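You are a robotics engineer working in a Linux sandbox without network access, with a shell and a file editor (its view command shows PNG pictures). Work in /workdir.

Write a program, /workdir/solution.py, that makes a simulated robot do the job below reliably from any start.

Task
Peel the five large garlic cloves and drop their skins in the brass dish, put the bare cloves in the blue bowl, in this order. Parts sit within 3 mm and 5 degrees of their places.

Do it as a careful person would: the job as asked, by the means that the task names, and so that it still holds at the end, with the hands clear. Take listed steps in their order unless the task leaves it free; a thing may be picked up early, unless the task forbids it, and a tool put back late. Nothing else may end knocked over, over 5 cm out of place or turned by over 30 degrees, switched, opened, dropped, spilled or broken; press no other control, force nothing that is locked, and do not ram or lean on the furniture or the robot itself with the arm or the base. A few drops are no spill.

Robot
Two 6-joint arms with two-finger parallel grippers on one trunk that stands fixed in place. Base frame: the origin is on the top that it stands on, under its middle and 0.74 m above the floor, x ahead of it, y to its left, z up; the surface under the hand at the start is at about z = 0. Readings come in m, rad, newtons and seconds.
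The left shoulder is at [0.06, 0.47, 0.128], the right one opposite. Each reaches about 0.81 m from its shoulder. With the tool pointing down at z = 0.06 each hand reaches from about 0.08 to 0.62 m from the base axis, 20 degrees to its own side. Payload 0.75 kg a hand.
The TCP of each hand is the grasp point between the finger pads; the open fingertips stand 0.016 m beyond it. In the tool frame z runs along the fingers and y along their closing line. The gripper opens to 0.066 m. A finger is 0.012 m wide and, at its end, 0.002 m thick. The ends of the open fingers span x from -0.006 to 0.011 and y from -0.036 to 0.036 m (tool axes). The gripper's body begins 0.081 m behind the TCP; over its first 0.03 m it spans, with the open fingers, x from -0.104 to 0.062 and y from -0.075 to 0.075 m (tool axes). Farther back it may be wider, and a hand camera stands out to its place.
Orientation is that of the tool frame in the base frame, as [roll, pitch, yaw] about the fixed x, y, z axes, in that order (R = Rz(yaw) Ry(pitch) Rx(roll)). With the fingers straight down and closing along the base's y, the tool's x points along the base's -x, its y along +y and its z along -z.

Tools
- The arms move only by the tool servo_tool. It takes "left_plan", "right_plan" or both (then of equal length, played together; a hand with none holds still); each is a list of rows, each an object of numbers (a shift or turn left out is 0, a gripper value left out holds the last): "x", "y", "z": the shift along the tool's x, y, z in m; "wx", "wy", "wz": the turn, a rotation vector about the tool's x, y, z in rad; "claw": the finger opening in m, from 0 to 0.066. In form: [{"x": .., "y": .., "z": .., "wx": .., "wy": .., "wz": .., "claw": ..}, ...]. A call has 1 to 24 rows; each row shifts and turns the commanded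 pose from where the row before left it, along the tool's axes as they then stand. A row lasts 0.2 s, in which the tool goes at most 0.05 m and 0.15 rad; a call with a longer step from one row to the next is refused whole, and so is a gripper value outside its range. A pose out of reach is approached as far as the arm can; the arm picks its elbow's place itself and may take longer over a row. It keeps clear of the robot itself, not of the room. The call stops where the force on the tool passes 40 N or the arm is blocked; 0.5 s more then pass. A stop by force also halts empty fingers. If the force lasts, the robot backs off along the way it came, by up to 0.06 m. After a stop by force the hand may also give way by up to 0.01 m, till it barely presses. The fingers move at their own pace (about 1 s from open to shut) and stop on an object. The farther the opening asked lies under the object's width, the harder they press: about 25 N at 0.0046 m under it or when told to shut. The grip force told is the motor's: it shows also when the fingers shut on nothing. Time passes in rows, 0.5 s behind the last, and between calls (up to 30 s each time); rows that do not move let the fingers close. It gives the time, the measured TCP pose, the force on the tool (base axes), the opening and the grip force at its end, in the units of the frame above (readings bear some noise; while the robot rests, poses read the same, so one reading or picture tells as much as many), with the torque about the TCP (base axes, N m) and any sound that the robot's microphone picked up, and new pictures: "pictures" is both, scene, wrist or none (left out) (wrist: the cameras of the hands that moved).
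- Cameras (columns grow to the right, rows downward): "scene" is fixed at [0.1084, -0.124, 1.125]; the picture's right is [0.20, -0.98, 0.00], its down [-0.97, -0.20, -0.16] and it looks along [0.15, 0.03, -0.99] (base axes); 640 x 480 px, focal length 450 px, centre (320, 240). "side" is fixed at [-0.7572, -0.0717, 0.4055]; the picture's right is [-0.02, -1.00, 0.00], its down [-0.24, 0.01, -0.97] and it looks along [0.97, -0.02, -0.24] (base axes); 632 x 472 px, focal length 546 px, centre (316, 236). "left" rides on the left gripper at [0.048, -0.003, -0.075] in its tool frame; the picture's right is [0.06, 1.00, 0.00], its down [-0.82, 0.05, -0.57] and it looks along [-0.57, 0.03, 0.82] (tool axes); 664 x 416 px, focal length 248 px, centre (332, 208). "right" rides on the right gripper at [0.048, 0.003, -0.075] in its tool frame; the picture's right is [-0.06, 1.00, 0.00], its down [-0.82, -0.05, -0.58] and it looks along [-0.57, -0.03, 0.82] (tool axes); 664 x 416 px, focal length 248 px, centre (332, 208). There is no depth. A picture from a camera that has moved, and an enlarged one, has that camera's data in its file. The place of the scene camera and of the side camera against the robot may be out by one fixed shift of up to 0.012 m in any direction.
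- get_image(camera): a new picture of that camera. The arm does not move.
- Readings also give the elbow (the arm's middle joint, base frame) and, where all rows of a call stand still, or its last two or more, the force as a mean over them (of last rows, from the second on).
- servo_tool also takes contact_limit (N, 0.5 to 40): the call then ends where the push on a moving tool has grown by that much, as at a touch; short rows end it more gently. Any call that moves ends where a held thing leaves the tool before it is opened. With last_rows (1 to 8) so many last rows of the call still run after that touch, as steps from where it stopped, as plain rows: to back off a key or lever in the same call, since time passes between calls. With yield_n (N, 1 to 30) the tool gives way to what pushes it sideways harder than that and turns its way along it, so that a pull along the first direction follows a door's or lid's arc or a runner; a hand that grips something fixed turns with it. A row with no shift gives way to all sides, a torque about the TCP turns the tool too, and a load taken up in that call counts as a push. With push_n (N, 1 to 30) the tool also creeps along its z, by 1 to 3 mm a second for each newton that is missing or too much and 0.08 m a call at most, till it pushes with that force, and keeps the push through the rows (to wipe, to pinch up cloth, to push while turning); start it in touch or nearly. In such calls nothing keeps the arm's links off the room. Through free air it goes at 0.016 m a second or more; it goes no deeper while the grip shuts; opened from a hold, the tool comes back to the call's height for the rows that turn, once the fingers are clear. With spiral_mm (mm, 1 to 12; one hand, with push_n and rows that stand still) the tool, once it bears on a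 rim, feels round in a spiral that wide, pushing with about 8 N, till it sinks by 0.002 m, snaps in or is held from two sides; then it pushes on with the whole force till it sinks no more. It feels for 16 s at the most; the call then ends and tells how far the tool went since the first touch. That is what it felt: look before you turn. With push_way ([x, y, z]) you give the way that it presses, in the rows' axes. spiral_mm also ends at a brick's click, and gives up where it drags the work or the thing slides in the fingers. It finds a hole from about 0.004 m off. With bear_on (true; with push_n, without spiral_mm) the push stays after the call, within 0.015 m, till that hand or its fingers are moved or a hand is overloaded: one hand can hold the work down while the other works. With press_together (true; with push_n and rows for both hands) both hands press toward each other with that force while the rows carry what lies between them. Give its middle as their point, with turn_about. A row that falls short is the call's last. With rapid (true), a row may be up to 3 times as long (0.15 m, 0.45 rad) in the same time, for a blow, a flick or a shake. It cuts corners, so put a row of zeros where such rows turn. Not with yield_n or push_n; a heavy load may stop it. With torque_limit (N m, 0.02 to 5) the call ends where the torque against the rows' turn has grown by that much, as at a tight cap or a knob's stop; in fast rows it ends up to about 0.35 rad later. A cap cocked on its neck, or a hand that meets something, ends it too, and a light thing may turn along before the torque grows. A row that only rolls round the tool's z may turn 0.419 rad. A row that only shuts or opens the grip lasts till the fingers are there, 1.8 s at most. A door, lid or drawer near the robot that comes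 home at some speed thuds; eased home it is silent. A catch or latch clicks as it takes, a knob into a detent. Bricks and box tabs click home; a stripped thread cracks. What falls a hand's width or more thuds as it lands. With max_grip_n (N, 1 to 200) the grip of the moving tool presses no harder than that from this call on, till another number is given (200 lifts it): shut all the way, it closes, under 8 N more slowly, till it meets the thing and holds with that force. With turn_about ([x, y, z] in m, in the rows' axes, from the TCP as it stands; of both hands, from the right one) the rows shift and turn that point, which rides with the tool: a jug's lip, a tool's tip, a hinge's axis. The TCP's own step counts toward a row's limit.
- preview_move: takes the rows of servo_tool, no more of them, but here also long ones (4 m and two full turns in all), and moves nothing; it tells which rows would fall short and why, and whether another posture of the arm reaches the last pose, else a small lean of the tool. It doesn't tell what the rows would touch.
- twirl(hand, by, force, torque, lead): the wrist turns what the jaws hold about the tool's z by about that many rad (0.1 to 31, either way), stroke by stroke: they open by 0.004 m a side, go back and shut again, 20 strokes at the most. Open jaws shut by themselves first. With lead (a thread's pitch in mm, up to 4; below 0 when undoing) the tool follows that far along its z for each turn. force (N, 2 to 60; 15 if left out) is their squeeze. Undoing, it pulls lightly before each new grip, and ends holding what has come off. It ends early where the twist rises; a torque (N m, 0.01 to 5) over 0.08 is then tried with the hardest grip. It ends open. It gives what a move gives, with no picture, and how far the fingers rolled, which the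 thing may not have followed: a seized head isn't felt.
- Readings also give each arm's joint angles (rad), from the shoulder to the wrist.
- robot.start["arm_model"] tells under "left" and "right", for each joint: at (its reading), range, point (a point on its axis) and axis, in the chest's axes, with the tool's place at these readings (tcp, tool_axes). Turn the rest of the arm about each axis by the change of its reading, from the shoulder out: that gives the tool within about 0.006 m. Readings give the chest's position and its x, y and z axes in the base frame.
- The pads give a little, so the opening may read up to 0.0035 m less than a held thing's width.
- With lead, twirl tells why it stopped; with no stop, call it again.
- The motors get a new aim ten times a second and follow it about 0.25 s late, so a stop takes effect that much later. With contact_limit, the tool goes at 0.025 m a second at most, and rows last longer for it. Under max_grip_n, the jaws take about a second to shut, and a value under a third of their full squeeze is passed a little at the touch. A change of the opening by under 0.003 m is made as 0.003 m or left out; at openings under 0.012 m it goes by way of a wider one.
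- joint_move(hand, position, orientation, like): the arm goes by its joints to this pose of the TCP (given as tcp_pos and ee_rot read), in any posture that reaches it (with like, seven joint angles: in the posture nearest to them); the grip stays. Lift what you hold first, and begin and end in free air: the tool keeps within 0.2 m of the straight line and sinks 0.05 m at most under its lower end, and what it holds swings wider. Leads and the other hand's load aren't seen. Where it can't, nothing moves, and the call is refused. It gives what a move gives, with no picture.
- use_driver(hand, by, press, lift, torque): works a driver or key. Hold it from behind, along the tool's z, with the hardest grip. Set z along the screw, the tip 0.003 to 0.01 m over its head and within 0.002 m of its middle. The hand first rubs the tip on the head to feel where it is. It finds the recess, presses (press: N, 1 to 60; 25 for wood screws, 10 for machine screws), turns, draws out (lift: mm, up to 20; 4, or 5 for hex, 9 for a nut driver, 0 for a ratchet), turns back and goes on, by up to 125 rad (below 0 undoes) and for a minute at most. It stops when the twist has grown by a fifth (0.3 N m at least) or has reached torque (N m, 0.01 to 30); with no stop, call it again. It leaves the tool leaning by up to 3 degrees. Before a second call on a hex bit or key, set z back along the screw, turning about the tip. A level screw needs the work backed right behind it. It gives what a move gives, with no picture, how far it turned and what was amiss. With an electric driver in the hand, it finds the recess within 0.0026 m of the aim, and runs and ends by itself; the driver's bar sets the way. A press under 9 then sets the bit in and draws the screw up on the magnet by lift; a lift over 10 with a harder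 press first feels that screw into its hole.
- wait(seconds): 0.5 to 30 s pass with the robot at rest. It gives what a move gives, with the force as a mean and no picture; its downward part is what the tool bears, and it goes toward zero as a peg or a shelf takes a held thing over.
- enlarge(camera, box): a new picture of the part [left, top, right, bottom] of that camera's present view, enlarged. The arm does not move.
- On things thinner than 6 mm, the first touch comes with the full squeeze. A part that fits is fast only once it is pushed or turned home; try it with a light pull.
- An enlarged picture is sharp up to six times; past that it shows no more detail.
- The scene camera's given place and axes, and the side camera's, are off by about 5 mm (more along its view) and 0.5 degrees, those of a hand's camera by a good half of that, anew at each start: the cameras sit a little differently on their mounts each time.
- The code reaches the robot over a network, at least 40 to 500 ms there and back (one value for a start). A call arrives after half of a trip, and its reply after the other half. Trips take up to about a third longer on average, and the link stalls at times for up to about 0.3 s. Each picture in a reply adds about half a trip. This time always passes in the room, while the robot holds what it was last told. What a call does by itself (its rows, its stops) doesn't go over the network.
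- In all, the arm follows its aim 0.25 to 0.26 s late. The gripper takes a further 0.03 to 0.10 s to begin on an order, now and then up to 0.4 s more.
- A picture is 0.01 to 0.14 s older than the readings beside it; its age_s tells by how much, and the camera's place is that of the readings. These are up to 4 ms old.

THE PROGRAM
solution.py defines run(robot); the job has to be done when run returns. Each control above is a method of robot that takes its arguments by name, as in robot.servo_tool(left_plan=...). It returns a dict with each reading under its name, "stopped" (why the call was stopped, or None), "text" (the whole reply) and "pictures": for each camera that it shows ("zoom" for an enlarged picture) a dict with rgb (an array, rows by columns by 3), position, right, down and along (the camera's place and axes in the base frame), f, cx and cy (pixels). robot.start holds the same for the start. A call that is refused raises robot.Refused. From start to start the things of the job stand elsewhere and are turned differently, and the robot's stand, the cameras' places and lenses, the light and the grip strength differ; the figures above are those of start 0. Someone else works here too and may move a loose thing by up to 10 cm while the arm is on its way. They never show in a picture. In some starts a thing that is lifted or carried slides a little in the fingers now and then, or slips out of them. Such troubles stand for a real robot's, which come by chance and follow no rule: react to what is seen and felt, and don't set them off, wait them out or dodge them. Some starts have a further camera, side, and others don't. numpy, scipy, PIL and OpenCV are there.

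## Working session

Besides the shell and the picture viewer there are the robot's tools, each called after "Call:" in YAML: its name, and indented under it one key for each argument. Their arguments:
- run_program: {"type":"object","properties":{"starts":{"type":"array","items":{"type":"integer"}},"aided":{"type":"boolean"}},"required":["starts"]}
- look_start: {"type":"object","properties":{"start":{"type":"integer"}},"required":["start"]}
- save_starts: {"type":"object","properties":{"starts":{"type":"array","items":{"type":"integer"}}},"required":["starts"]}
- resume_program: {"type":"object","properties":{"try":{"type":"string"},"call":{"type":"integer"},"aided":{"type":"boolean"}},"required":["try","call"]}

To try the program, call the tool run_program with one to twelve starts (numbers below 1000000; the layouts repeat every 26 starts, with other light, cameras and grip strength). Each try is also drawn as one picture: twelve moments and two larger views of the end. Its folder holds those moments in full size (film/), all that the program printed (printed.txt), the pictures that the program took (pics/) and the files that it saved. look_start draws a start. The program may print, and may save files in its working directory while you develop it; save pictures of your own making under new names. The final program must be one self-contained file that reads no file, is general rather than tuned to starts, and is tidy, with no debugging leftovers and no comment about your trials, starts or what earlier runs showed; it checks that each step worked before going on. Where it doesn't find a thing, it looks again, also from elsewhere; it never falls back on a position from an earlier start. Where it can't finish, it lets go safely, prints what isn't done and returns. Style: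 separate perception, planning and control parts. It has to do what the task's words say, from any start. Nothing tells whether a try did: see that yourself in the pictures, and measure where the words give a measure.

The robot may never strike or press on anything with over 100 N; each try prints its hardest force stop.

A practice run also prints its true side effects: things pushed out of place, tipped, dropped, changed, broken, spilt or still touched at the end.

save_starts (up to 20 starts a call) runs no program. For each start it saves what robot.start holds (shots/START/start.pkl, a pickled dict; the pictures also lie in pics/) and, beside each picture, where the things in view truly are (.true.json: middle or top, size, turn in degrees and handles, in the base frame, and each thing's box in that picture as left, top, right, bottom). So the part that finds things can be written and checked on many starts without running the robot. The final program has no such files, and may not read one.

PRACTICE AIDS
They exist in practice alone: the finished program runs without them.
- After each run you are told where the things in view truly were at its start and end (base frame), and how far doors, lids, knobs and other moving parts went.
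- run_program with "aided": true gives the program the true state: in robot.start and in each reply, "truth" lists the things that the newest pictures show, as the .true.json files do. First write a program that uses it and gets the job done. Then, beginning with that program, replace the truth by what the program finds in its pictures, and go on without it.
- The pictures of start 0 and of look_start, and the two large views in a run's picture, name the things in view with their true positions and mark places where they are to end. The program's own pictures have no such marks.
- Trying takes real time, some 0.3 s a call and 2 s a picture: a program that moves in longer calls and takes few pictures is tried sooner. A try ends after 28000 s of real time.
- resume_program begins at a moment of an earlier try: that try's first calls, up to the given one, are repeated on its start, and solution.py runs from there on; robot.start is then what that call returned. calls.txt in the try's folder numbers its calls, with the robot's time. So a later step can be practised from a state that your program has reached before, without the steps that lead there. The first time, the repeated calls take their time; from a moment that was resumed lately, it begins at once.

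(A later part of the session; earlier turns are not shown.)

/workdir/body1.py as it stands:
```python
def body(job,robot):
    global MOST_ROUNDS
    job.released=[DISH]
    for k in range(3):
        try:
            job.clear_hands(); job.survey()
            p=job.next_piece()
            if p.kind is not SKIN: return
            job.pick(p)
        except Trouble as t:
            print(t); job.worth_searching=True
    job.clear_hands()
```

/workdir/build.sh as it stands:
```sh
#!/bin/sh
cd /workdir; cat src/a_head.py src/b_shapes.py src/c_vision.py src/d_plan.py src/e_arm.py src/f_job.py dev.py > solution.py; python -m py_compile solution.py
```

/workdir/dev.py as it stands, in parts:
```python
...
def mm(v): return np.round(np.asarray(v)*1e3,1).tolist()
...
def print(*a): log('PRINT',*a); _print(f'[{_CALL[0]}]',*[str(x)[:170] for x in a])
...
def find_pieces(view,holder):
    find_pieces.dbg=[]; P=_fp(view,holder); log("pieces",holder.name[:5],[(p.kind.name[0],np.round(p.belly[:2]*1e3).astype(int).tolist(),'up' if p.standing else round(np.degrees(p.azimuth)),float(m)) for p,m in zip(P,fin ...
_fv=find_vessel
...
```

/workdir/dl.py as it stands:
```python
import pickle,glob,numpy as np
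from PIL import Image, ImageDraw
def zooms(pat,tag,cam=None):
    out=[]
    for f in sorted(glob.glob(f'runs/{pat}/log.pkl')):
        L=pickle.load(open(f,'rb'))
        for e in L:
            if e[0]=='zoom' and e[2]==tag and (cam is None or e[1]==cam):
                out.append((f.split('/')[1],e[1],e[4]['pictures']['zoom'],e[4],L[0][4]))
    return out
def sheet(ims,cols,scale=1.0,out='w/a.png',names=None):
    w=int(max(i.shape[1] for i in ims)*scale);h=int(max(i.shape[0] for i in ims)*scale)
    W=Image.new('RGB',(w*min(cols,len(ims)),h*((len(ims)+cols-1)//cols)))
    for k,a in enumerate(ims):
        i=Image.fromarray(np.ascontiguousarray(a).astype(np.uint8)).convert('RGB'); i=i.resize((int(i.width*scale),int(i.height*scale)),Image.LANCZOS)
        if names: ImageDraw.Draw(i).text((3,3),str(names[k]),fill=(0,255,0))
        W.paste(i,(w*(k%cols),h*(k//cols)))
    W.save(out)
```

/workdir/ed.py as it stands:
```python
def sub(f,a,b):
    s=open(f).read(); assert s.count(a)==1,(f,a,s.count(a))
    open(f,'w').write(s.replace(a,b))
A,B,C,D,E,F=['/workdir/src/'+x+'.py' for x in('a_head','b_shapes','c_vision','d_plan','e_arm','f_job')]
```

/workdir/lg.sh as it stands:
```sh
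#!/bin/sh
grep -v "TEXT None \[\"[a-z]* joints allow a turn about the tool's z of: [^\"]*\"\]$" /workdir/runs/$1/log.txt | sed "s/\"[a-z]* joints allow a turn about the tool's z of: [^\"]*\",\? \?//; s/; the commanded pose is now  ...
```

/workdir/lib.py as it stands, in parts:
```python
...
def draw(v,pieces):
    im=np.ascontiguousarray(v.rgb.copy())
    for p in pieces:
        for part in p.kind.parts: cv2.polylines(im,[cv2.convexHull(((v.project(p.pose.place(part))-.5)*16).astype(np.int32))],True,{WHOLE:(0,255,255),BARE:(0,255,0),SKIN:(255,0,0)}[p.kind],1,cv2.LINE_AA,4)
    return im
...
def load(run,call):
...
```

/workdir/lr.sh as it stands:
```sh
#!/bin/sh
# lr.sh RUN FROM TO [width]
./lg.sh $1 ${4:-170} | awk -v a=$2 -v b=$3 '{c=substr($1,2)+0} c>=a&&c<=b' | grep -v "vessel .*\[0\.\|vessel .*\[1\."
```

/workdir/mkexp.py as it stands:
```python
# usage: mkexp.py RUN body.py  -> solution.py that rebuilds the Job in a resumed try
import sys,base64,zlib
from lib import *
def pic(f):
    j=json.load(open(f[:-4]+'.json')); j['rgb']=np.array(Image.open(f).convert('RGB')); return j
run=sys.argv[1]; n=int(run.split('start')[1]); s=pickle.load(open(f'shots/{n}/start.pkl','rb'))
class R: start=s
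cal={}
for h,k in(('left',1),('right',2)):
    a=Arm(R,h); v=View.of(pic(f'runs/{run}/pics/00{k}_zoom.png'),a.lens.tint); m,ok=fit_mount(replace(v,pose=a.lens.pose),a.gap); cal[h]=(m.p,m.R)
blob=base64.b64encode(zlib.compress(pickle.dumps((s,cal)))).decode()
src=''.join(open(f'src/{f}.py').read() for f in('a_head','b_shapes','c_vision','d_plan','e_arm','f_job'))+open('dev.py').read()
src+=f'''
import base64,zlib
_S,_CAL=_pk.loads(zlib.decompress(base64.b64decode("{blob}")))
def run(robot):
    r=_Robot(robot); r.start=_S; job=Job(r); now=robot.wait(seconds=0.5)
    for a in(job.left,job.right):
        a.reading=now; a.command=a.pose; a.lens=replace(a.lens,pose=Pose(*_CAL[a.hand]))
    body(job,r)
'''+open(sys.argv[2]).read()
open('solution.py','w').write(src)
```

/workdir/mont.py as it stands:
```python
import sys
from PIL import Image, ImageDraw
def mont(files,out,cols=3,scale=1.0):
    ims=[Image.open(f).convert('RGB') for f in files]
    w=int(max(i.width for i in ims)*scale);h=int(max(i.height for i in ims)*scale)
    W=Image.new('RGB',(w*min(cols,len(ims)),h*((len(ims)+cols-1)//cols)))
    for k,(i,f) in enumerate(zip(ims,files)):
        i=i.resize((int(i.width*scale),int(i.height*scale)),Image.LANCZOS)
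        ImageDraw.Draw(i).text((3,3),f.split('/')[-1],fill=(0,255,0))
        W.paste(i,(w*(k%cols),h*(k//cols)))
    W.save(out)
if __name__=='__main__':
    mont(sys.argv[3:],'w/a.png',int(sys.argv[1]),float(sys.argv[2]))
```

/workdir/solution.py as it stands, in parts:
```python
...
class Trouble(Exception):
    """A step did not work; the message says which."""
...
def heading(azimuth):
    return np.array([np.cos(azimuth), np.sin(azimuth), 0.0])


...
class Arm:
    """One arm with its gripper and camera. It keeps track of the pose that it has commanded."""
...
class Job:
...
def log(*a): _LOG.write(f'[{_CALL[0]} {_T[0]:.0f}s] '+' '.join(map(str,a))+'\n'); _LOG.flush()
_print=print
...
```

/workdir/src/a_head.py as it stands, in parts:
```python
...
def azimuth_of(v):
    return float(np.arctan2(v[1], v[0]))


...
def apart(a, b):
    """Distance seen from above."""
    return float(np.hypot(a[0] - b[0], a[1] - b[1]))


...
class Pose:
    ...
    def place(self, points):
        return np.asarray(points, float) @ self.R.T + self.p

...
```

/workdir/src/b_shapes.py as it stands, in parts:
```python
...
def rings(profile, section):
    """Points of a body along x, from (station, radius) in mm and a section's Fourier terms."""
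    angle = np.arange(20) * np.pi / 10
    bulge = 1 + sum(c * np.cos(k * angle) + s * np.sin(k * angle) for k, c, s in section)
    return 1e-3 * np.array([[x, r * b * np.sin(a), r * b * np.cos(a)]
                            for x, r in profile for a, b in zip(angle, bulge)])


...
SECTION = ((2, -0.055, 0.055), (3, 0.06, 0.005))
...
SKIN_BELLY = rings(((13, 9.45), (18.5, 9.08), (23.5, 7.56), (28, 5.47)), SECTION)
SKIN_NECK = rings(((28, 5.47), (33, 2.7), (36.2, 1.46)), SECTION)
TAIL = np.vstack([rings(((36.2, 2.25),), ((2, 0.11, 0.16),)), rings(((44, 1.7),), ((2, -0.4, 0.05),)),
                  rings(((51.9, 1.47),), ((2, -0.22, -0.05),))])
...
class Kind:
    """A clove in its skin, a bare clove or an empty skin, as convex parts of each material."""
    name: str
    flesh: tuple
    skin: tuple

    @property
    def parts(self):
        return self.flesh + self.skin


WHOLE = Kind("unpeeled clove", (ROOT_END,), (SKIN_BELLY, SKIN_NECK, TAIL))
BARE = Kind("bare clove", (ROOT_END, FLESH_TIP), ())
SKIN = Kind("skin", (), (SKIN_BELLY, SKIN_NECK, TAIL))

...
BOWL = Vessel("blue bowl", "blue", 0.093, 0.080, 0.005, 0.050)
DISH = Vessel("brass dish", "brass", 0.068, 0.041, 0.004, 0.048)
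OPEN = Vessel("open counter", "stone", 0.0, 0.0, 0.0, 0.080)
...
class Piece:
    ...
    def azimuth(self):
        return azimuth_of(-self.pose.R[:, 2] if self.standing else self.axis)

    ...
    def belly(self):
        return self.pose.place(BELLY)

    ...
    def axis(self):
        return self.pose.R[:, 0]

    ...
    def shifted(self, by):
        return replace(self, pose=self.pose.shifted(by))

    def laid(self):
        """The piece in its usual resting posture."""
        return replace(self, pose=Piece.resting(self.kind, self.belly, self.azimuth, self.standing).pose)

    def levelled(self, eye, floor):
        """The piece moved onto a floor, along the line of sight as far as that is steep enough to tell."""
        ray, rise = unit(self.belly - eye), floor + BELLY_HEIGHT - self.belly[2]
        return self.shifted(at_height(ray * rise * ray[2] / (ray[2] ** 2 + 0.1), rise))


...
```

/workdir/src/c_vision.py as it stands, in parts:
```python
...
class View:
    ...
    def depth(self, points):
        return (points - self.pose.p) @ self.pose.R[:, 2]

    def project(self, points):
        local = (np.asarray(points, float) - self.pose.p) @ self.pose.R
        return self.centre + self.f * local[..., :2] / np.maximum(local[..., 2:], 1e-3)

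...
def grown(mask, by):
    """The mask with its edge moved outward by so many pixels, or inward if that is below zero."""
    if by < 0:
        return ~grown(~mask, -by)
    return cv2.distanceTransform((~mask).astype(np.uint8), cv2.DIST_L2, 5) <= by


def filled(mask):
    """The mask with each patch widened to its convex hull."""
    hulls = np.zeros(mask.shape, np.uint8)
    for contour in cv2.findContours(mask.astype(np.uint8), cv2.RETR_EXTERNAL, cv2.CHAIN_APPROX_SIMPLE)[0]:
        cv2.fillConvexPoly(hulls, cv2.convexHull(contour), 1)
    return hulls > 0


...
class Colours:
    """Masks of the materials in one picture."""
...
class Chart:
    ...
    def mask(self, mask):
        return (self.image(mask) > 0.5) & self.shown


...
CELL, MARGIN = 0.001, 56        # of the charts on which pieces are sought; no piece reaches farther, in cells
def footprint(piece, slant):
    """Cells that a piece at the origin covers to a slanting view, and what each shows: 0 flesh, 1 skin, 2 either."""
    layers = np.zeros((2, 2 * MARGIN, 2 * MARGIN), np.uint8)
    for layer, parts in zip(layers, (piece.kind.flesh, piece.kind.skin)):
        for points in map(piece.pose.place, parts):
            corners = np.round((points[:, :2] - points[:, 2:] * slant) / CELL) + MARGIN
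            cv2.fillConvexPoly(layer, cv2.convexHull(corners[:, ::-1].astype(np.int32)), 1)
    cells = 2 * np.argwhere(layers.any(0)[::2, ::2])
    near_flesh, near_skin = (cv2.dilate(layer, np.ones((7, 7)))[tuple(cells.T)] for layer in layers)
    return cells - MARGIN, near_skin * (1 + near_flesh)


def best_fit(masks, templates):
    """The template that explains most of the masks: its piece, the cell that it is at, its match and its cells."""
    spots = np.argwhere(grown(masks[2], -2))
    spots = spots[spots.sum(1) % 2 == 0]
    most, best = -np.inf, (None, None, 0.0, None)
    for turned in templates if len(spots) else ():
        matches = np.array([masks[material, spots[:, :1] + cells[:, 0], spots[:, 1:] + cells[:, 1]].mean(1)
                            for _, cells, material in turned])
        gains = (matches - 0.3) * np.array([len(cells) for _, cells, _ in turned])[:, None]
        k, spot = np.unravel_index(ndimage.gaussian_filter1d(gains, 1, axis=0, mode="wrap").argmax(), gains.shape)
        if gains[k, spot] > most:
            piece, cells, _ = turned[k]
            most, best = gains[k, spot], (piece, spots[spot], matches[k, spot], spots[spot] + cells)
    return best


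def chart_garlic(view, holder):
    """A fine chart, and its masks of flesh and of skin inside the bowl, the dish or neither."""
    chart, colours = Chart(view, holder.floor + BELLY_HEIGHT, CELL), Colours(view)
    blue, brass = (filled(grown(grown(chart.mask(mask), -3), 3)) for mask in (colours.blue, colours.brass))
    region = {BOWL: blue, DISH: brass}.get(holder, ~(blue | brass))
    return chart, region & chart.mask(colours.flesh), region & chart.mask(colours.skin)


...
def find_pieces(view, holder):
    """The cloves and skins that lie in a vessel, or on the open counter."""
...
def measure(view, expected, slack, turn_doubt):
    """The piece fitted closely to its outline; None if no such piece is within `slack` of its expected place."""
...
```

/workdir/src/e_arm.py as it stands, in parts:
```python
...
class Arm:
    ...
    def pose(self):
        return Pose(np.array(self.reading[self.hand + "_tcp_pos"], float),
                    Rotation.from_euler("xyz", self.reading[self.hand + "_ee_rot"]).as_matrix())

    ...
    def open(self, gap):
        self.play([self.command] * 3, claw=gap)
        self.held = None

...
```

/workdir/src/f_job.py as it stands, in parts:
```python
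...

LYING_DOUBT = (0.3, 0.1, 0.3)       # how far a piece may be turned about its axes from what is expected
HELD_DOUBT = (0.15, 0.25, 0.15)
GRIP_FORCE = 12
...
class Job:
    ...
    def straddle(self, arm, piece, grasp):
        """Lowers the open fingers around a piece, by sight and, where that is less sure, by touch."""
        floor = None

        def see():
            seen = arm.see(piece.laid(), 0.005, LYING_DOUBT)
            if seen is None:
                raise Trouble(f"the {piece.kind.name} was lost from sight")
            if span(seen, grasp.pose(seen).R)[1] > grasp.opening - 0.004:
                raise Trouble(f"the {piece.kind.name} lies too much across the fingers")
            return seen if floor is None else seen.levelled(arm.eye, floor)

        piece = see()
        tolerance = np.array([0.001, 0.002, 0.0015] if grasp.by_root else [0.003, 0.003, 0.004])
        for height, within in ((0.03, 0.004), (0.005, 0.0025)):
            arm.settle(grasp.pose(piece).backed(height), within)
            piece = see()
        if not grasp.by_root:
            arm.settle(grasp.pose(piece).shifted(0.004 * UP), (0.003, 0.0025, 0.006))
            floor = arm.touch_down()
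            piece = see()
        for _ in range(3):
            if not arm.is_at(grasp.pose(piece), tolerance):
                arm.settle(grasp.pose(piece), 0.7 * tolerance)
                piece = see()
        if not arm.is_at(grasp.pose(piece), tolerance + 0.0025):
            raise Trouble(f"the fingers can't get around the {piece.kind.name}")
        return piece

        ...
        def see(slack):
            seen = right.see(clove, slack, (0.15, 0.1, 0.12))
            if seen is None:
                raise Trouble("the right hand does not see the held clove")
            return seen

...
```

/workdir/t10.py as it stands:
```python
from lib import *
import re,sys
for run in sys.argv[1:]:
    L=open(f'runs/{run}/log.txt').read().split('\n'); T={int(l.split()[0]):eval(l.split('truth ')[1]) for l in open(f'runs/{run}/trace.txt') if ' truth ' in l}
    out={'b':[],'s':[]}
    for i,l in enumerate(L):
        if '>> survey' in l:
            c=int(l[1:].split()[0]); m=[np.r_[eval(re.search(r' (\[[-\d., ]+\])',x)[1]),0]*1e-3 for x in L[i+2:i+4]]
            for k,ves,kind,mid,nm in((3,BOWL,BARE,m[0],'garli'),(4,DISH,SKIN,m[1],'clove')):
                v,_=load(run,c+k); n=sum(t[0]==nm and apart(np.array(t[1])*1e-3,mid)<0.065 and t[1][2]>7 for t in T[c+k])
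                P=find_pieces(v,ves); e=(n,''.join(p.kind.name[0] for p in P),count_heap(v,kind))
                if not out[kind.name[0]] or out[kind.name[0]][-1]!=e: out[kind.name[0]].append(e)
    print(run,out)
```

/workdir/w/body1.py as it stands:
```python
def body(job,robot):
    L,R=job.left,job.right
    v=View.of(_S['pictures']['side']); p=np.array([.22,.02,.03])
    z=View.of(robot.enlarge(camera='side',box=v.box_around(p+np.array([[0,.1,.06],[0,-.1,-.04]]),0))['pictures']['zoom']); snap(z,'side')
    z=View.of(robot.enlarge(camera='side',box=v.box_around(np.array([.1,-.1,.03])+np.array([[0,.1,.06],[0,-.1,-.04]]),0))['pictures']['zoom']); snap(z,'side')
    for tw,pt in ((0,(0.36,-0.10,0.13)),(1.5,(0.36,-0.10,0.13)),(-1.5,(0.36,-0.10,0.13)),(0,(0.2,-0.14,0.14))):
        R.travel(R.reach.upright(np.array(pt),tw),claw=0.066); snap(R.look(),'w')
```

Call:
resume_program:
  try: "012_start19"
  call: 180
  aided: true

```text
start 19: the program ran to its end; ended at 333 s after 63 calls; force stops 0; side effects: none; picture: runs/018_start19/film.png
truly, at the start (base frame, m): large clove skin middle [0.005, 0.259, 0.01], turned -112.0 degrees; large clove skin middle [0.053, 0.195, 0.01], turned -27.0 degrees; large clove skin middle [0.121, 0.222, 0.01], turned 26.0 degrees; large clove skin middle [0.122, 0.3, 0.01], turned 113.0 degrees; large clove skin middle [0.049, 0.322, 0.01], turned -179.0 degrees; large garlic clove middle [0.02, 0.254, 0.012], turned -112.0 degrees; large garlic clove middle [0.059, 0.21, 0.012], turned -27.0 degrees; large garlic clove middle [0.113, 0.236, 0.012], turned 26.0 degrees; large garlic clove middle [0.109, 0.293, 0.012], turned 113.0 degrees; large garlic clove middle [0.051, 0.306, 0.012], turned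 -179.0 degrees; steel plate middle [0.07, 0.26, 0.007], turned -94.0 degrees; peeling bowl middle [0.24, 0.05, 0.04], turned -90.0 degrees
truly, at the end (base frame, m): large clove skin middle [0.005, 0.259, 0.01], turned -112.0 degrees; large clove skin middle [0.209, -0.03, 0.006], turned -132.0 degrees; large clove skin middle [0.121, 0.222, 0.01], turned 26.0 degrees; large clove skin middle [0.104, -0.127, 0.023], turned 51.0 degrees; large clove skin middle [0.049, 0.322, 0.01], turned -179.0 degrees; large garlic clove middle [0.02, 0.254, 0.012], turned -112.0 degrees; large garlic clove middle [0.075, 0.208, 0.012], turned -9.0 degrees; large garlic clove middle [0.113, 0.236, 0.012], turned 26.0 degrees; large garlic clove middle [0.109, 0.29, 0.011], turned -17.0 degrees; large garlic clove middle [0.051, 0.306, 0.012], turned -179.0 degrees; steel plate middle [0.07, 0.26, 0.007], turned -94.0 degrees
[43] the right hand stopped: stopped in row 3 (right hand): the held thing left the tool; the commanded pose is now the measured one
```

```bash
cd /workdir && ./lr.sh 018_start19 17 63 170 | grep -v "open  \[\|plate\|blue\|brass"; python mont.py 3 0.7 $(ls runs/018_start19/d00[2-4]*_m*.jpg | tail -5) runs/016_start21/d0434_p.jpg; awk '$1>=30 && $1<=44' runs/018_start19/trace.txt | grep -v truth | cut -c1-110
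```

```text
[18 276s] >> pick skin[174.0, -18.0, 8.0]
[18 276s] grasp right  lean 30 az -135 open 35.1 intr [-138.5, -5.1, -6.8]
[21 279s] measure s ok mis 0.3 cov 0.96 moved [-8.9, -9.5, 13.9] [27.7, 5.4, 0.5]
[22 283s]   settle r 1 calls, off [0.6, 0.4, -0.7] [0.2, 0.1, -0.1] lag [7.1, -6.5, -4.5] F [-0.3, -3.8, 1.0]
[23 283s] measure s ok mis 0.3 cov 0.97 moved [11.7, 1.0, -0.6] [20.1, 8.0, 1.9]
[24 285s]   settle r 1 calls, off [-1.4, 1.1, -0.7] [0.1, -0.1, 0.1] lag [7.3, -7.9, -5.9] F [-1.0, -6.0, 1.5]
[25 285s] measure s ok mis 0.2 cov 0.98 moved [7.3, 3.2, -2.0] [16.8, 7.0, 33.9]
[26 286s]   settle r 1 calls, off [0.6, -1.1, -0.2] [0.1, 0.2, 0.1] lag [6.9, -6.8, -5.7] F [-0.9, -7.4, 0.6]
[39 302s]   settle r 8 calls, off [-0.9, -1.1, -0.3] [0.2, -0.3, 0.4] lag [7.7, -4.7, -12.8] F [0.8, 6.1, -4.9]
[39 302s]   touch r 13 calls, moved [-0.7, 1.5, -1.5] floor 3.2 F [0.8, 6.1, -4.9]
[40 302s] measure s ok mis 0.2 cov 0.96 moved [-0.8, 0.6, 0.5] [25.0, 1.3, -0.1]
[41 303s]   settle r 1 calls, off [1.8, 0.9, -0.1] [-0.1, 0.4, -0.3] lag [9.4, -4.2, -12.0] F [1.9, 7.3, -3.9]
[42 303s] measure s ok mis 0.2 cov 0.93 moved [2.0, 1.7, -2.0] [26.0, 1.4, 0.4]
[43 307s] TEXT stopped in row 3 (right hand): the held thing left the tool ['stopped in row 3 (right hand): the held thing left the tool']
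[43 307s] PRINT the right hand stopped: stopped in row 3 (right hand): the held thing left the tool
[45 313s] >> survey
[57 313s] >> search_views 
30 291.2 right rows 2 [180.4, -34.4, 21.2] F [-3.3, -10.5, 9.2] gap 0.0346 0.0 q [1.44, 0.3, 0.0, 2.01, -0.7, 
31 292.3 right rows 2 [180.3, -34.5, 21.2] F [-2.0, -6.0, 5.9] gap 0.0346 0.1 q [1.44, 0.3, 0.0, 2.01, -0.7, 0
32 293.5 right rows 2 [180.5, -34.4, 21.3] F [-2.1, -8.1, 4.1] gap 0.0347 0.0 q [1.44, 0.3, 0.0, 2.01, -0.7, 0
33 294.7 right rows 2 [180.5, -34.5, 21.4] F [0.3, -2.7, 0.4] gap 0.035 0.1 q [1.44, 0.3, 0.0, 2.01, -0.69, 0.
34 295.9 right rows 2 [180.9, -35.2, 21.3] F [0.3, -1.7, -1.4] gap 0.0351 0.0 q [1.44, 0.3, 0.0, 2.01, -0.69, 
35 297.0 right rows 2 [182.0, -35.4, 21.7] F [-0.1, -2.1, -1.3] gap 0.035 0.0 q [1.44, 0.3, 0.0, 2.01, -0.7, 0
36 298.2 right rows 2 [181.5, -34.2, 21.8] F [0.4, -0.2, -2.4] gap 0.035 0.1 q [1.44, 0.3, 0.0, 2.01, -0.7, 0.
37 299.4 right rows 2 [179.5, -32.5, 22.0] F [0.8, 5.4, -2.8] gap 0.035 0.1 q [1.44, 0.3, 0.0, 2.01, -0.7, 0.4
38 300.6 right rows 2 [179.4, -33.9, 21.6] F [1.3, 5.6, -4.0] gap 0.035 0.0 q [1.44, 0.3, 0.0, 2.01, -0.7, 0.5
39 301.7 right rows 2 [179.1, -34.1, 22.1] F [0.8, 6.1, -4.9] gap 0.035 0.0 q [1.44, 0.3, 0.0, 2.01, -0.69, 0.
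41 303.4 right rows 2 [179.4, -37.3, 22.9] F [1.9, 7.3, -3.9] gap 0.035 0.0 q [1.44, 0.29, 0.0, 2.02, -0.7, 0.
43 307.3 right rows 3 [178.6, -38.5, 23.4] F [0.1, -1.0, -0.3] gap 0.0 25.8 q [1.44, 0.29, 0.0, 2.02, -0.69, 0
44 309.7 right rows 8 [135.8, -81.3, 125.5] F [0.3, 7.1, -1.6] gap 0.0 25.9 q [1.56, -0.03, 0.0, 2.06, -0.51, 
```

View /workdir/w/a.png

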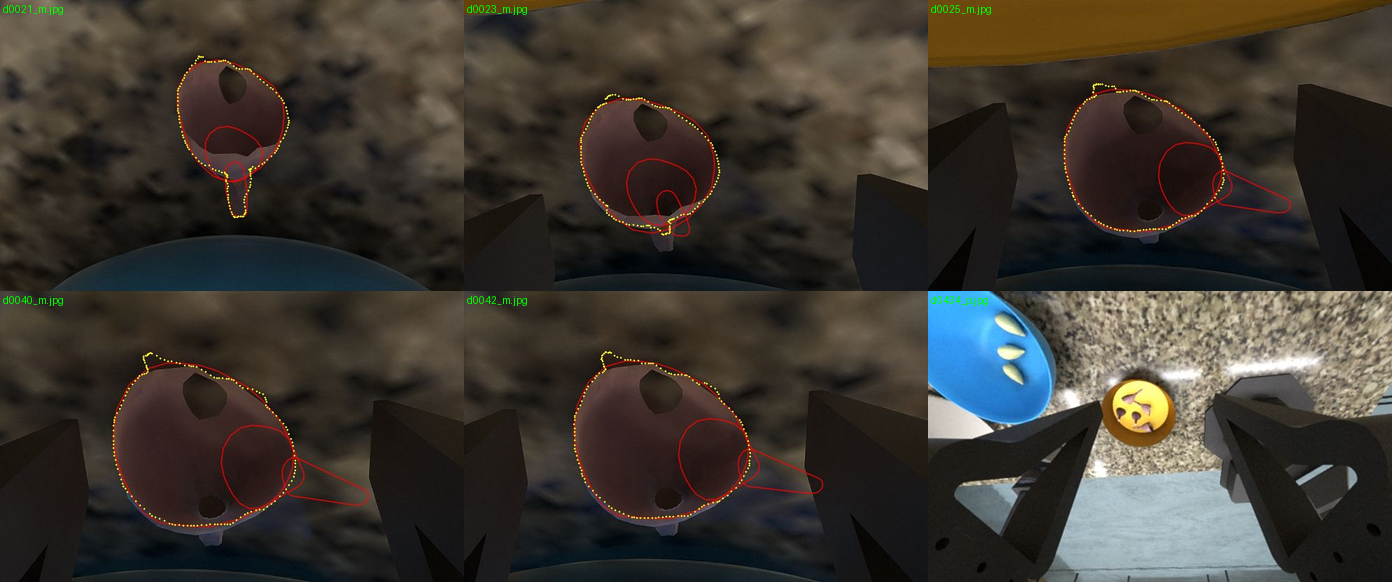

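```bash
cd /workdir && grep -n "measure s" runs/012_start*/log.txt runs/016*/log.txt | cut -c1-140 | head -30; python mont.py 3 0.7 $(for r in 012_start2 012_start6 012_start7; do grep "measure s" runs/$r/log.txt | sed 's/^\[\([0-9]*\) .*/\1/' | awk -v r=$r 'NR==2||NR==4{printf "runs/%s/d%04d_m*.jpg\n", r,$1}'; done)
```

```text
runs/012_start2/log.txt:419:[318 383s] measure s ok mis 0.6 cov 0.84 moved [-4.0, -1.4, 11.3] [-58.2, 1.2, 10.0]
runs/012_start2/log.txt:422:[320 385s] measure s ok mis 0.4 cov 0.7 moved [-4.3, 8.8, 18.6] [-8.6, 1.7, -3.2]
runs/012_start2/log.txt:430:[327 392s] measure s REJECT mis 0.4 cov 0.62 moved [-3.7, 7.9, 7.7] [3.9, 0.8, 0.1]
runs/012_start2/log.txt:451:[343 410s] measure s ok mis 0.2 cov 0.98 moved [2.3, -4.2, 12.3] [4.8, -9.4, 10.2]
runs/012_start2/log.txt:456:[347 414s] measure s ok mis 0.5 cov 0.84 moved [-1.4, -1.5, -4.0] [-4.4, -10.4, 12.0]
runs/012_start2/log.txt:460:[350 417s] measure s ok mis 0.2 cov 0.95 moved [0.1, -2.7, -1.9] [-3.3, 1.5, 13.5]
runs/012_start2/log.txt:468:[357 423s] measure s ok mis 0.2 cov 0.89 moved [-2.8, 3.7, -8.9] [-2.3, -4.5, 15.2]
runs/012_start2/log.txt:472:[360 425s] measure s ok mis 0.4 cov 0.88 moved [0.8, -0.6, 2.6] [-8.1, -1.9, 6.1]
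runs/012_start2/log.txt:477:[364 428s] measure s ok mis 0.3 cov 0.93 moved [-0.5, -1.0, -0.5] [1.1, -0.8, 7.7]
runs/012_start6/log.txt:437:[341 530s] measure s REJECT mis 0.8 cov 0.8 moved [3.6, -9.9, 27.4] [9.8, -0.4, 4.3]
runs/012_start6/log.txt:481:[379 594s] measure s ok mis 0.6 cov 0.86 moved [1.2, 1.7, 5.6] [6.9, -8.7, 1.9]
runs/012_start6/log.txt:485:[382 599s] measure s ok mis 0.3 cov 0.93 moved [-2.2, 5.7, 9.3] [-2.9, -2.0, 3.9]
runs/012_start6/log.txt:491:[387 604s] measure s ok mis 0.2 cov 0.95 moved [-0.0, -2.0, -11.3] [2.4, 1.5, 2.3]
runs/012_start6/log.txt:497:[392 610s] measure s ok mis 0.2 cov 0.94 moved [-0.5, 0.7, -0.7] [0.4, 6.7, 1.5]
runs/012_start7/log.txt:483:[368 528s] measure s ok mis 0.5 cov 0.8 moved [5.7, -6.4, 16.8] [-3.1, 0.1, -15.6]
runs/012_start7/log.txt:487:[371 533s] measure s REJECT mis 0.3 cov 0.55 moved [15.8, -2.6, 28.2] [-13.2, -1.8, 10.7]
runs/012_start7/log.txt:881:[673 941s] measure s ok mis 0.3 cov 0.98 moved [-3.7, -6.3, 10.4] [0.7, -2.0, 40.0]
runs/012_start7/log.txt:884:[675 944s] measure s ok mis 0.3 cov 0.95 moved [2.8, 2.2, -3.3] [-0.7, -9.5, 15.7]
runs/012_start7/log.txt:894:[684 955s] measure s ok mis 0.1 cov 1.0 moved [1.7, 0.5, -2.9] [-12.0, -11.3, 46.9]
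runs/012_start7/log.txt:901:[690 964s] measure s ok mis 0.1 cov 0.9 moved [3.2, -1.9, 2.8] [6.5, 2.2, -34.1]
runs/012_start7/log.txt:905:[693 967s] measure s ok mis 0.1 cov 0.99 moved [-0.3, -2.9, 4.3] [28.3, 4.0, 0.6]
runs/012_start7/log.txt:915:[702 977s] measure s ok mis 0.1 cov 0.97 moved [-0.1, -0.0, 0.7] [28.1, 3.9, -0.9]
runs/012_start7/log.txt:936:[718 997s] measure s ok mis 0.5 cov 0.85 moved [10.2, 3.4, 27.3] [-0.1, -3.1, 4.8]
runs/012_start7/log.txt:940:[721 1001s] measure s ok mis 0.4 cov 0.7 moved [9.2, 4.5, 13.6] [6.0, -3.0, 3.0]
runs/012_start7/log.txt:943:[723 1003s] measure s REJECT mis 0.4 cov 0.51 moved [4.9, 4.7, 9.8] [7.0, -0.6, 4.9]
runs/012_start7/log.txt:970:[745 1034s] measure s ok mis 0.3 cov 0.95 moved [-1.4, -6.1, 8.3] [0.4, -5.2, 25.9]
runs/012_start7/log.txt:974:[748 1039s] measure s ok mis 0.3 cov 0.98 moved [-1.3, -1.4, 8.2] [-9.7, -15.7, 1.0]
runs/012_start7/log.txt:977:[750 1041s] measure s ok mis 0.4 cov 0.93 moved [2.1, 0.9, -5.5] [5.9, -6.6, -8.0]
runs/012_start7/log.txt:987:[759 1051s] measure s ok mis 0.2 cov 0.91 moved [4.0, 1.5, -8.1] [7.2, -11.4, 21.8]
runs/012_start7/log.txt:994:[765 1057s] measure s ok mis 0.2 cov 0.9 moved [0.6, -0.4, 0.7] [-4.1, -10.6, 20.3]
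```

View /workdir/w/a.png

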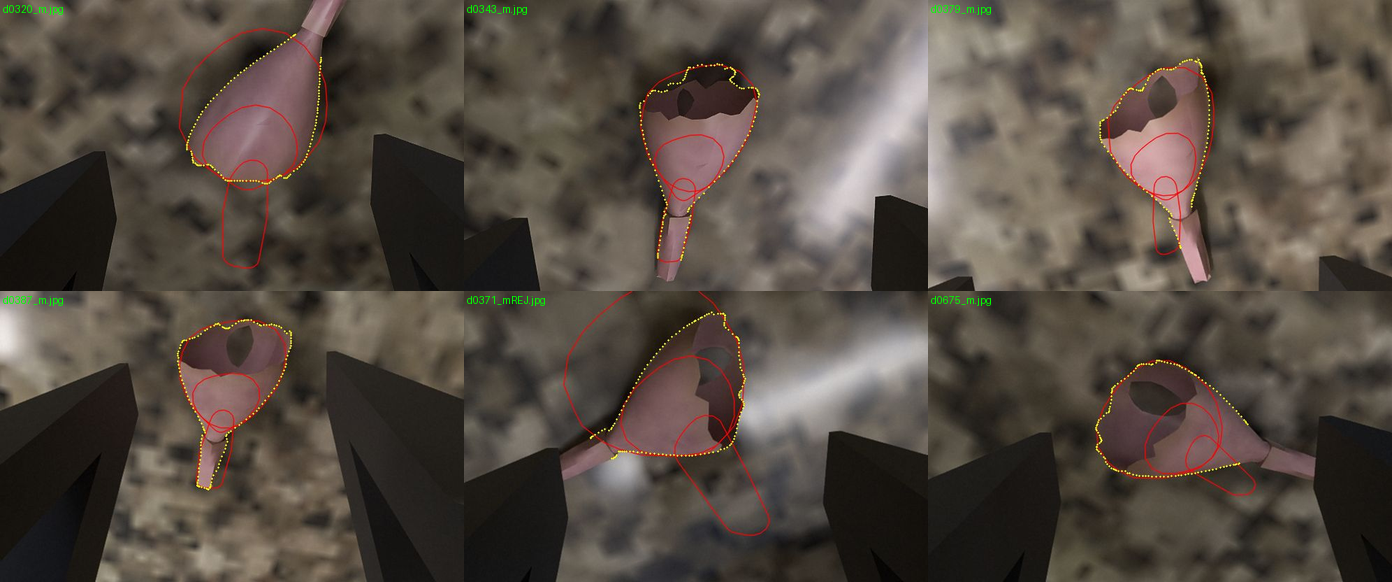

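```bash
cd /workdir && cat > t17.py <<'EOF'
from lib import *
import lib,sys
SEQ=[('012_start2',317,[318,320,327]),('012_start2',342,[343,347,350,357,360,364]),('012_start6',378,[379,382,387,392]),('012_start7',672,[673,675,684,690]),('012_start7',717,[718,721,723]),('012_start7',744,[745,748,750,759,765]),('018_start19',20,[21,23,25,40,42])]
def go(show=False,doubts=((1.0,.1,.3),(1.0,.1,.1))):
    ims=[]
    for run,h,cs in SEQ:
        v,_=load(run,h); v1,k=load(run,cs[0]); known=Piece(lib.SKIN,Pose(k[1],k[2])); P=[p for p in find_pieces(v,OPEN) if p.kind is lib.SKIN]
        if not P: print(run,h,'none'); continue
        p=min(P,key=lambda p:apart(p.belly,known.belly)); p=p.shifted(known.belly-p.belly); out=[f'{"up" if p.standing else round(np.degrees(p.azimuth))}']
        for i,c in enumerate(cs):
            v,_=load(run,c); measure.dbg=None; r=measure(v,p,0.005 if i else 0.008,doubts[i>0])
            if r is None: out.append('REJ'); continue
            p=r; out.append(f'[{v.depth(p.belly)*1e3:.0f}] z{p.belly[2]*1e3:.0f} a{np.degrees(p.azimuth):.0f} m{measure.dbg[2]*1e3:.2f}')
            if i==len(cs)-2: ims.append(draw(v,[p]))
        print(run[4:],h,*out)
    return ims
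if __name__=='__main__':
    for mouth in (((13,9.45),),((11,9.6),(13,9.6)),((9.5,9.6),(13,9.8))):
        print(mouth); lib.SKIN=Kind('skin',(),(rings(mouth+((18.5, 9.08), (23.5, 7.56), (28, 5.47)), SECTION),SKIN_NECK,TAIL)); lib.GOALS={lib.SKIN:DISH,BARE:BOWL}; ims=go()
        if mouth[0][0]==11: Image.fromarray(np.vstack([np.hstack(ims[:3]),np.hstack(ims[-3:])])).resize((1395,582)).save('w/a.png')
EOF
python t17.py
```

```text
((13, 9.45),)
start2 317 105 [193] z28 a102 m0.18 [121] z29 a106 m0.15 [121] z25 a105 m0.21
start2 342 105 [172] z25 a106 m0.11 [125] z20 a106 m0.10 [101] z18 a106 m0.10 [98] z16 a106 m0.10 [101] z12 a104 m0.11 [98] z11 a104 m0.13
start6 378 -90 [180] z14 a-88 m0.23 [123] z11 a-87 m0.19 [114] z10 a-87 m0.16 [101] z9 a-87 m0.15
012_start7 672 none
start7 717 98 [173] z28 a99 m0.17 [130] z24 a99 m0.16 [137] z24 a99 m0.13
012_start7 744 none
start19 20 45 [190] z11 a47 m0.32 [136] z10 a45 m0.28 [110] z10 a44 m0.36 [98] z10 a44 m0.43 [100] z10 a44 m0.38
((11, 9.6), (13, 9.6))
start2 317 105 [207] z15 a106 m0.13 [134] z17 a106 m0.11 [128] z18 a105 m0.24
start2 342 105 [180] z18 a106 m0.08 [131] z14 a106 m0.07 [106] z13 a106 m0.07 [103] z13 a106 m0.09 [108] z6 a105 m0.19 [104] z6 a104 m0.22
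start6 378 -90 [188] z7 a-88 m0.24 [128] z7 a-87 m0.21 [120] z5 a-87 m0.23 [107] z5 a-87 m0.22
start7 672 98 [183] z21 a95 m0.16 [122] z19 a96 m0.17 [97] z17 a97 m0.13 [90] z17 a97 m0.25
start7 717 98 [180] z21 a94 m0.13 [138] z17 a95 m0.16 [145] z17 a96 m0.14
start7 744 98 [170] z21 a97 m0.16 [121] z18 a96 m0.18 [109] z16 a96 m0.12 [100] z16 a96 m0.14 [90] z16 a97 m0.15
start19 20 45 [198] z6 a47 m0.34 [139] z8 a42 m0.28 [114] z8 a43 m0.37 [102] z8 a43 m0.42 [104] z8 a44 m0.39
((9.5, 9.6), (13, 9.8))
start2 317 105 [209] z14 a105 m0.13 [139] z11 a104 m0.12 [133] z13 a105 m0.24
start2 342 105 [185] z13 a107 m0.11 [134] z12 a107 m0.09 [108] z12 a107 m0.08 [115] z3 a104 m0.21 [113] z2 a105 m0.27 [107] z4 a104 m0.26
start6 378 -90 [195] z1 a-88 m0.27 [133] z3 a-87 m0.23 [124] z2 a-88 m0.28 [110] z2 a-87 m0.27
start7 672 98 [190] z14 a96 m0.16 [127] z14 a96 m0.22 [102] z13 a96 m0.14 [94] z14 a96 m0.22
start7 717 98 [188] z13 a95 m0.21 [143] z12 a96 m0.22 [151] z11 a96 m0.19
start7 744 98 [177] z15 a97 m0.17 [125] z14 a97 m0.21 [113] z13 a97 m0.14 [104] z12 a97 m0.15 [94] z13 a97 m0.18
start19 20 45 [201] z4 a46 m0.28 [142] z7 a43 m0.30 [116] z7 a37 m0.36 [103] z7 a34 m0.40 [110] z5 a25 m0.28
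```

View /workdir/w/a.png

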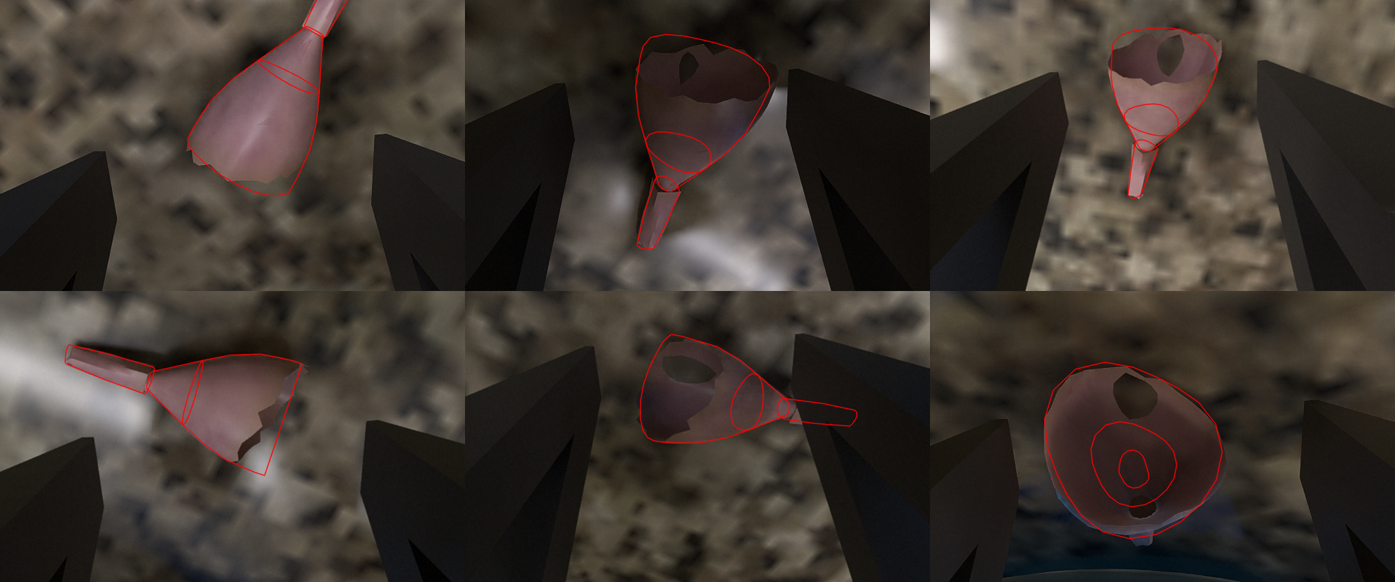

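```bash
cd /workdir && cat > /tmp/e8.py <<'EOF'
from ed import *
sub(B,'''SKIN_NECK = rings''','''SKIN_MOUTH = rings(((10.3, 9.6), (13, 9.7)), SECTION)
SKIN_NECK = rings''')
sub(B,'''SKIN = Kind("skin", (), (SKIN_BELLY, SKIN_NECK, TAIL))''','''SKIN = Kind("skin", (), (np.vstack([SKIN_MOUTH, SKIN_BELLY]), SKIN_NECK, TAIL))''')
sub(B,'''    @property
    def standing(self):
        return bool(self.axis[2] > 0.7)

''','')
sub(B,'azimuth_of(-self.pose.R[:, 2] if self.standing else self.axis)','azimuth_of(self.axis)')
s=open(B).read(); i=s.index('    def laid('); j=s.index('    def levelled'); open(B,'w').write(s[:i]+s[j:])
sub(F,'''        def see():
            seen = arm.see(piece.laid(), 0.005, LYING_DOUBT)''','''        def see(doubt=TRACKED_DOUBT):
            seen = arm.see(piece, 0.005, doubt)''')
sub(F,'''        piece = see()
        tolerance''','''        piece = see(LYING_DOUBT)
        tolerance''')
sub(F,'''LYING_DOUBT = (0.3, 0.1, 0.3) ''','''LYING_DOUBT = (0.8, 0.1, 0.3) ''')
sub(F,'''HELD_DOUBT =''','''TRACKED_DOUBT = (0.5, 0.08, 0.1)
HELD_DOUBT =''')
EOF
python /tmp/e8.py; sed -i "s/'up' if p.standing else/'up' if p.axis[2]>.7 else/" dev.py; sed -i "s/\"up\" if p.standing/\"up\" if p.axis[2]>.7/" t17.py; python t14.py 016_start10 016_start13 016_start18 012_start7; python t10.py 012_start6 012_start19; python - <<'EOF'
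from lib import *
v,k=load('016_start21',434); P=[p for p in find_pieces(v,OPEN) if apart(p.belly,v.pose.p)<.3]; print([(p.kind.name,mm(p.belly),v.project(p.belly)) for p in P],find_pieces.dbg)
c=Colours(v); im=draw(v,P); m=v.rgb.copy(); m[c.flesh]=(0,255,0); m[c.brass]=(255,128,0); m[c.skin]=(255,0,255)
Image.fromarray(np.hstack([im,m])).save('w/a.png')
EOF
```

```text
016_start10 83 [ 88.  91.  92.  95. 101.] [0.64  0.743 0.89 ] [] 8
016_start13 70 [76. 85. 90. 92. 94.] [0.61  0.665 0.86 ] [] 6
016_start18 75 [ 90.  92.  94.  96. 104.] [0.76  0.794 0.87 ] [] 6
012_start7 406 [-38.  94.  97. 102. 142.] [0.61 0.79 0.84] [(280, 'b', 0.92, 'w'), (385, 'b', 0.92, 'w'), (815, 'u', 0.81, 'w'), (858, 'u', 0.79, 'w'), (911, 'b', 0.93, 'w'), (911, 'b', 0.82, 'w'), (911, 's', 0.9, 'w'), (911, 'b', 0.79, 'w'), (913, 'b', 0.8, 'w'), (924, 'b', 0.99, 'w')] 36
012_start6 {'b': [(0, '', 0), (1, 'b', 1), (2, 'b', 2), (3, 'bb', 3), (4, 'bb', 4), (5, 'bbb', 6)], 's': [(0, '', 0), (1, 's', 1), (2, 'ss', 2), (3, 'sss', 3), (4, 'ssss', 5), (5, 'sssss', 6)]}
012_start19 {'b': [(0, '', 0), (1, 'b', 1), (2, 'b', 2), (3, 'bb', 3), (4, 'bbb', 5), (5, 'bbbb', 6)], 's': [(0, '', 0), (1, 's', 1), (2, 'ss', 2), (3, 'sss', 3), (4, 'ssss', 4)]}
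[] []
```

View /workdir/w/a.png

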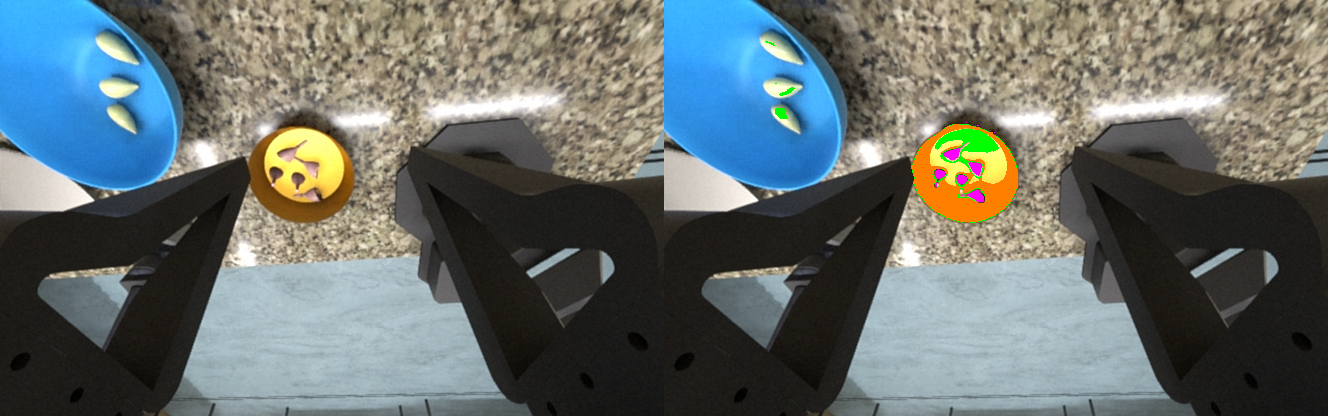

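```bash
cd /workdir && cat > /tmp/e9.py <<'EOF'
from ed import *
sub(C,'''    """The mask with each patch widened to its convex hull."""''','''    """The mask's large patches, each widened to its convex hull."""''')
sub(C,'''        cv2.fillConvexPoly(hulls, cv2.convexHull(contour), 1)''','''        if cv2.contourArea(contour) > 250:
            cv2.fillConvexPoly(hulls, cv2.convexHull(contour), 1)''')
sub(C,'''    blue, brass = (filled(grown(grown(chart.mask(mask), -3), 3)) for mask in (colours.blue, colours.brass))''','''    blue, brass = filled(chart.mask(colours.blue)), filled(chart.mask(colours.brass))''')
s=open(C).read()
i=s.index('    layers = np.zeros((2, 2'); j=s.index('def best_fit')
s=s[:i]+'''    canvas = np.zeros((2 * MARGIN, 2 * MARGIN), np.uint8)
    layers = [(1, part) for part in piece.kind.flesh] + [(2, part) for part in piece.kind.skin]
    for material, part in layers[::-1] if piece.axis @ np.r_[slant, 1.0] < 0 else layers:      # the far end first
        points = piece.pose.place(part)
        corners = np.round((points[:, :2] - points[:, 2:] * slant) / CELL) + MARGIN
        cv2.fillConvexPoly(canvas, cv2.convexHull(corners[:, ::-1].astype(np.int32)), material)
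    cells = 2 * np.argwhere(canvas[::2, ::2])
    near_flesh, near_skin = (cv2.dilate(np.uint8(canvas == k), np.ones((7, 7)))[tuple(cells.T)] for k in (1, 2))
    return cells - MARGIN, near_skin * (1 + near_flesh)


'''+s[j:]
open(C,'w').write(s)
EOF
python /tmp/e9.py; python t14.py 016_start10 016_start13 016_start18 016_start21 012_start7 012_start2; python mkexp.py 012_start19 body1.py
```

```text
016_start10 83 [ 88.  91.  92.  95. 101.] [0.64  0.743 0.89 ] [] 8
016_start13 70 [76. 85. 90. 92. 94.] [0.61  0.665 0.86 ] [] 6
016_start18 75 [ 90.  92.  94.  96. 104.] [0.76  0.794 0.87 ] [] 6
016_start21 79 [ 83.  89.  92.  99. 106.] [0.61  0.685 0.84 ] [] 7
012_start7 404 [ 80.  94.  97. 102. 149.] [0.61  0.79  0.835] [(280, 'b', 0.92, 'w'), (385, 'b', 0.92, 'w'), (911, 'b', 0.93, 'w'), (911, 'b', 0.82, 'w'), (911, 's', 0.9, 'w'), (911, 'b', 0.79, 'w'), (913, 'b', 0.8, 'w')] 36
012_start2 205 [ 86.  91.  93.  96. 105.] [0.61 0.75 0.86] [(428, 'b', 0.87, 'w'), (428, 'b', 0.89, 'w')] 18
```

Call:
resume_program:
  try: "012_start19"
  call: 180
  aided: true

```text
start 19: the program ran to its end; ended at 328 s after 59 calls; force stops 0; side effects: none; picture: runs/019_start19/film.png
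truly, at the start (base frame, m): large clove skin middle [0.005, 0.259, 0.01], turned -112.0 degrees; large clove skin middle [0.053, 0.195, 0.01], turned -27.0 degrees; large clove skin middle [0.121, 0.222, 0.01], turned 26.0 degrees; large clove skin middle [0.122, 0.3, 0.01], turned 113.0 degrees; large clove skin middle [0.049, 0.322, 0.01], turned -179.0 degrees; large garlic clove middle [0.02, 0.254, 0.012], turned -112.0 degrees; large garlic clove middle [0.059, 0.21, 0.012], turned -27.0 degrees; large garlic clove middle [0.113, 0.236, 0.012], turned 26.0 degrees; large garlic clove middle [0.109, 0.293, 0.012], turned 113.0 degrees; large garlic clove middle [0.051, 0.306, 0.012], turned -179.0 degrees; steel plate middle [0.07, 0.26, 0.007], turned -94.0 degrees; peeling bowl middle [0.24, 0.05, 0.04], turned -90.0 degrees
truly, at the end (base frame, m): large clove skin middle [0.005, 0.259, 0.01], turned -112.0 degrees; large clove skin middle [0.141, -0.139, 0.009], turned -84.0 degrees; large clove skin middle [0.121, 0.222, 0.01], turned 26.0 degrees; large clove skin middle [0.104, -0.127, 0.023], turned 51.0 degrees; large clove skin middle [0.049, 0.322, 0.01], turned -179.0 degrees; large garlic clove middle [0.02, 0.254, 0.012], turned -112.0 degrees; large garlic clove middle [0.075, 0.208, 0.012], turned -9.0 degrees; large garlic clove middle [0.113, 0.236, 0.012], turned 26.0 degrees; large garlic clove middle [0.109, 0.29, 0.011], turned -17.0 degrees; large garlic clove middle [0.051, 0.306, 0.012], turned -179.0 degrees; steel plate middle [0.07, 0.26, 0.007], turned -94.0 degrees
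```

```bash
cd /workdir && cat > chaos.py <<'EOF'

# ---- practice-only stress test ----
_rng=[None]; _budget=[4]; _stale=[2]
_play=Arm.play
def _p(self,poses,claw=None,**o):
    if _rng[0] is None: _rng[0]=np.random.default_rng(int(abs(self.robot.start['left_tcp_pos'][0]*1e6+self.robot.start['right_force'][2]*1e3)))
    r=_rng[0]
    if self.held is not None and _budget[0] and len(poses)>4 and self.pose.p[2]>0.1 and apart(poses[-1].p,self.pose.p)>0.1 and r.random()<0.17:
        _budget[0]-=1; k=int(r.integers(1,len(poses)-2)); name=self.held.kind.name
        _play(self,poses[:k]); log('CHAOS drop',name,mm(self.pose.p)); _play(self,poses[k:k+3],claw=0.04); self.held=None
        raise Trouble('TEST drop '+name)
    _play(self,poses,claw,**o)
Arm.play=_p
_ho=Job.hover_over
def _h(self,arm,vessel,rp):
    if _stale[0] and vessel in self.scene.places and _rng[0].random()<0.1:
        _stale[0]-=1; d=_rng[0].uniform(.04,.1)*heading(_rng[0].uniform(0,6.3)); log('CHAOS stale',vessel.name,mm(d)); self.scene.places[vessel]=self.scene.places[vessel]+d
    return _ho(self,arm,vessel,rp)
Job.hover_over=_h
def print(*a):
    log('PRINT',*a)
    if 'one' in a[0] or 'confirmed' in a[0]: _print(a[0][:100]) if a[0].startswith(('Not','Done')) else None
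EOF
./build.sh; cat chaos.py >> solution.py; python -c "import solution"; rm -f log.txt
```

```text
(no output)
```

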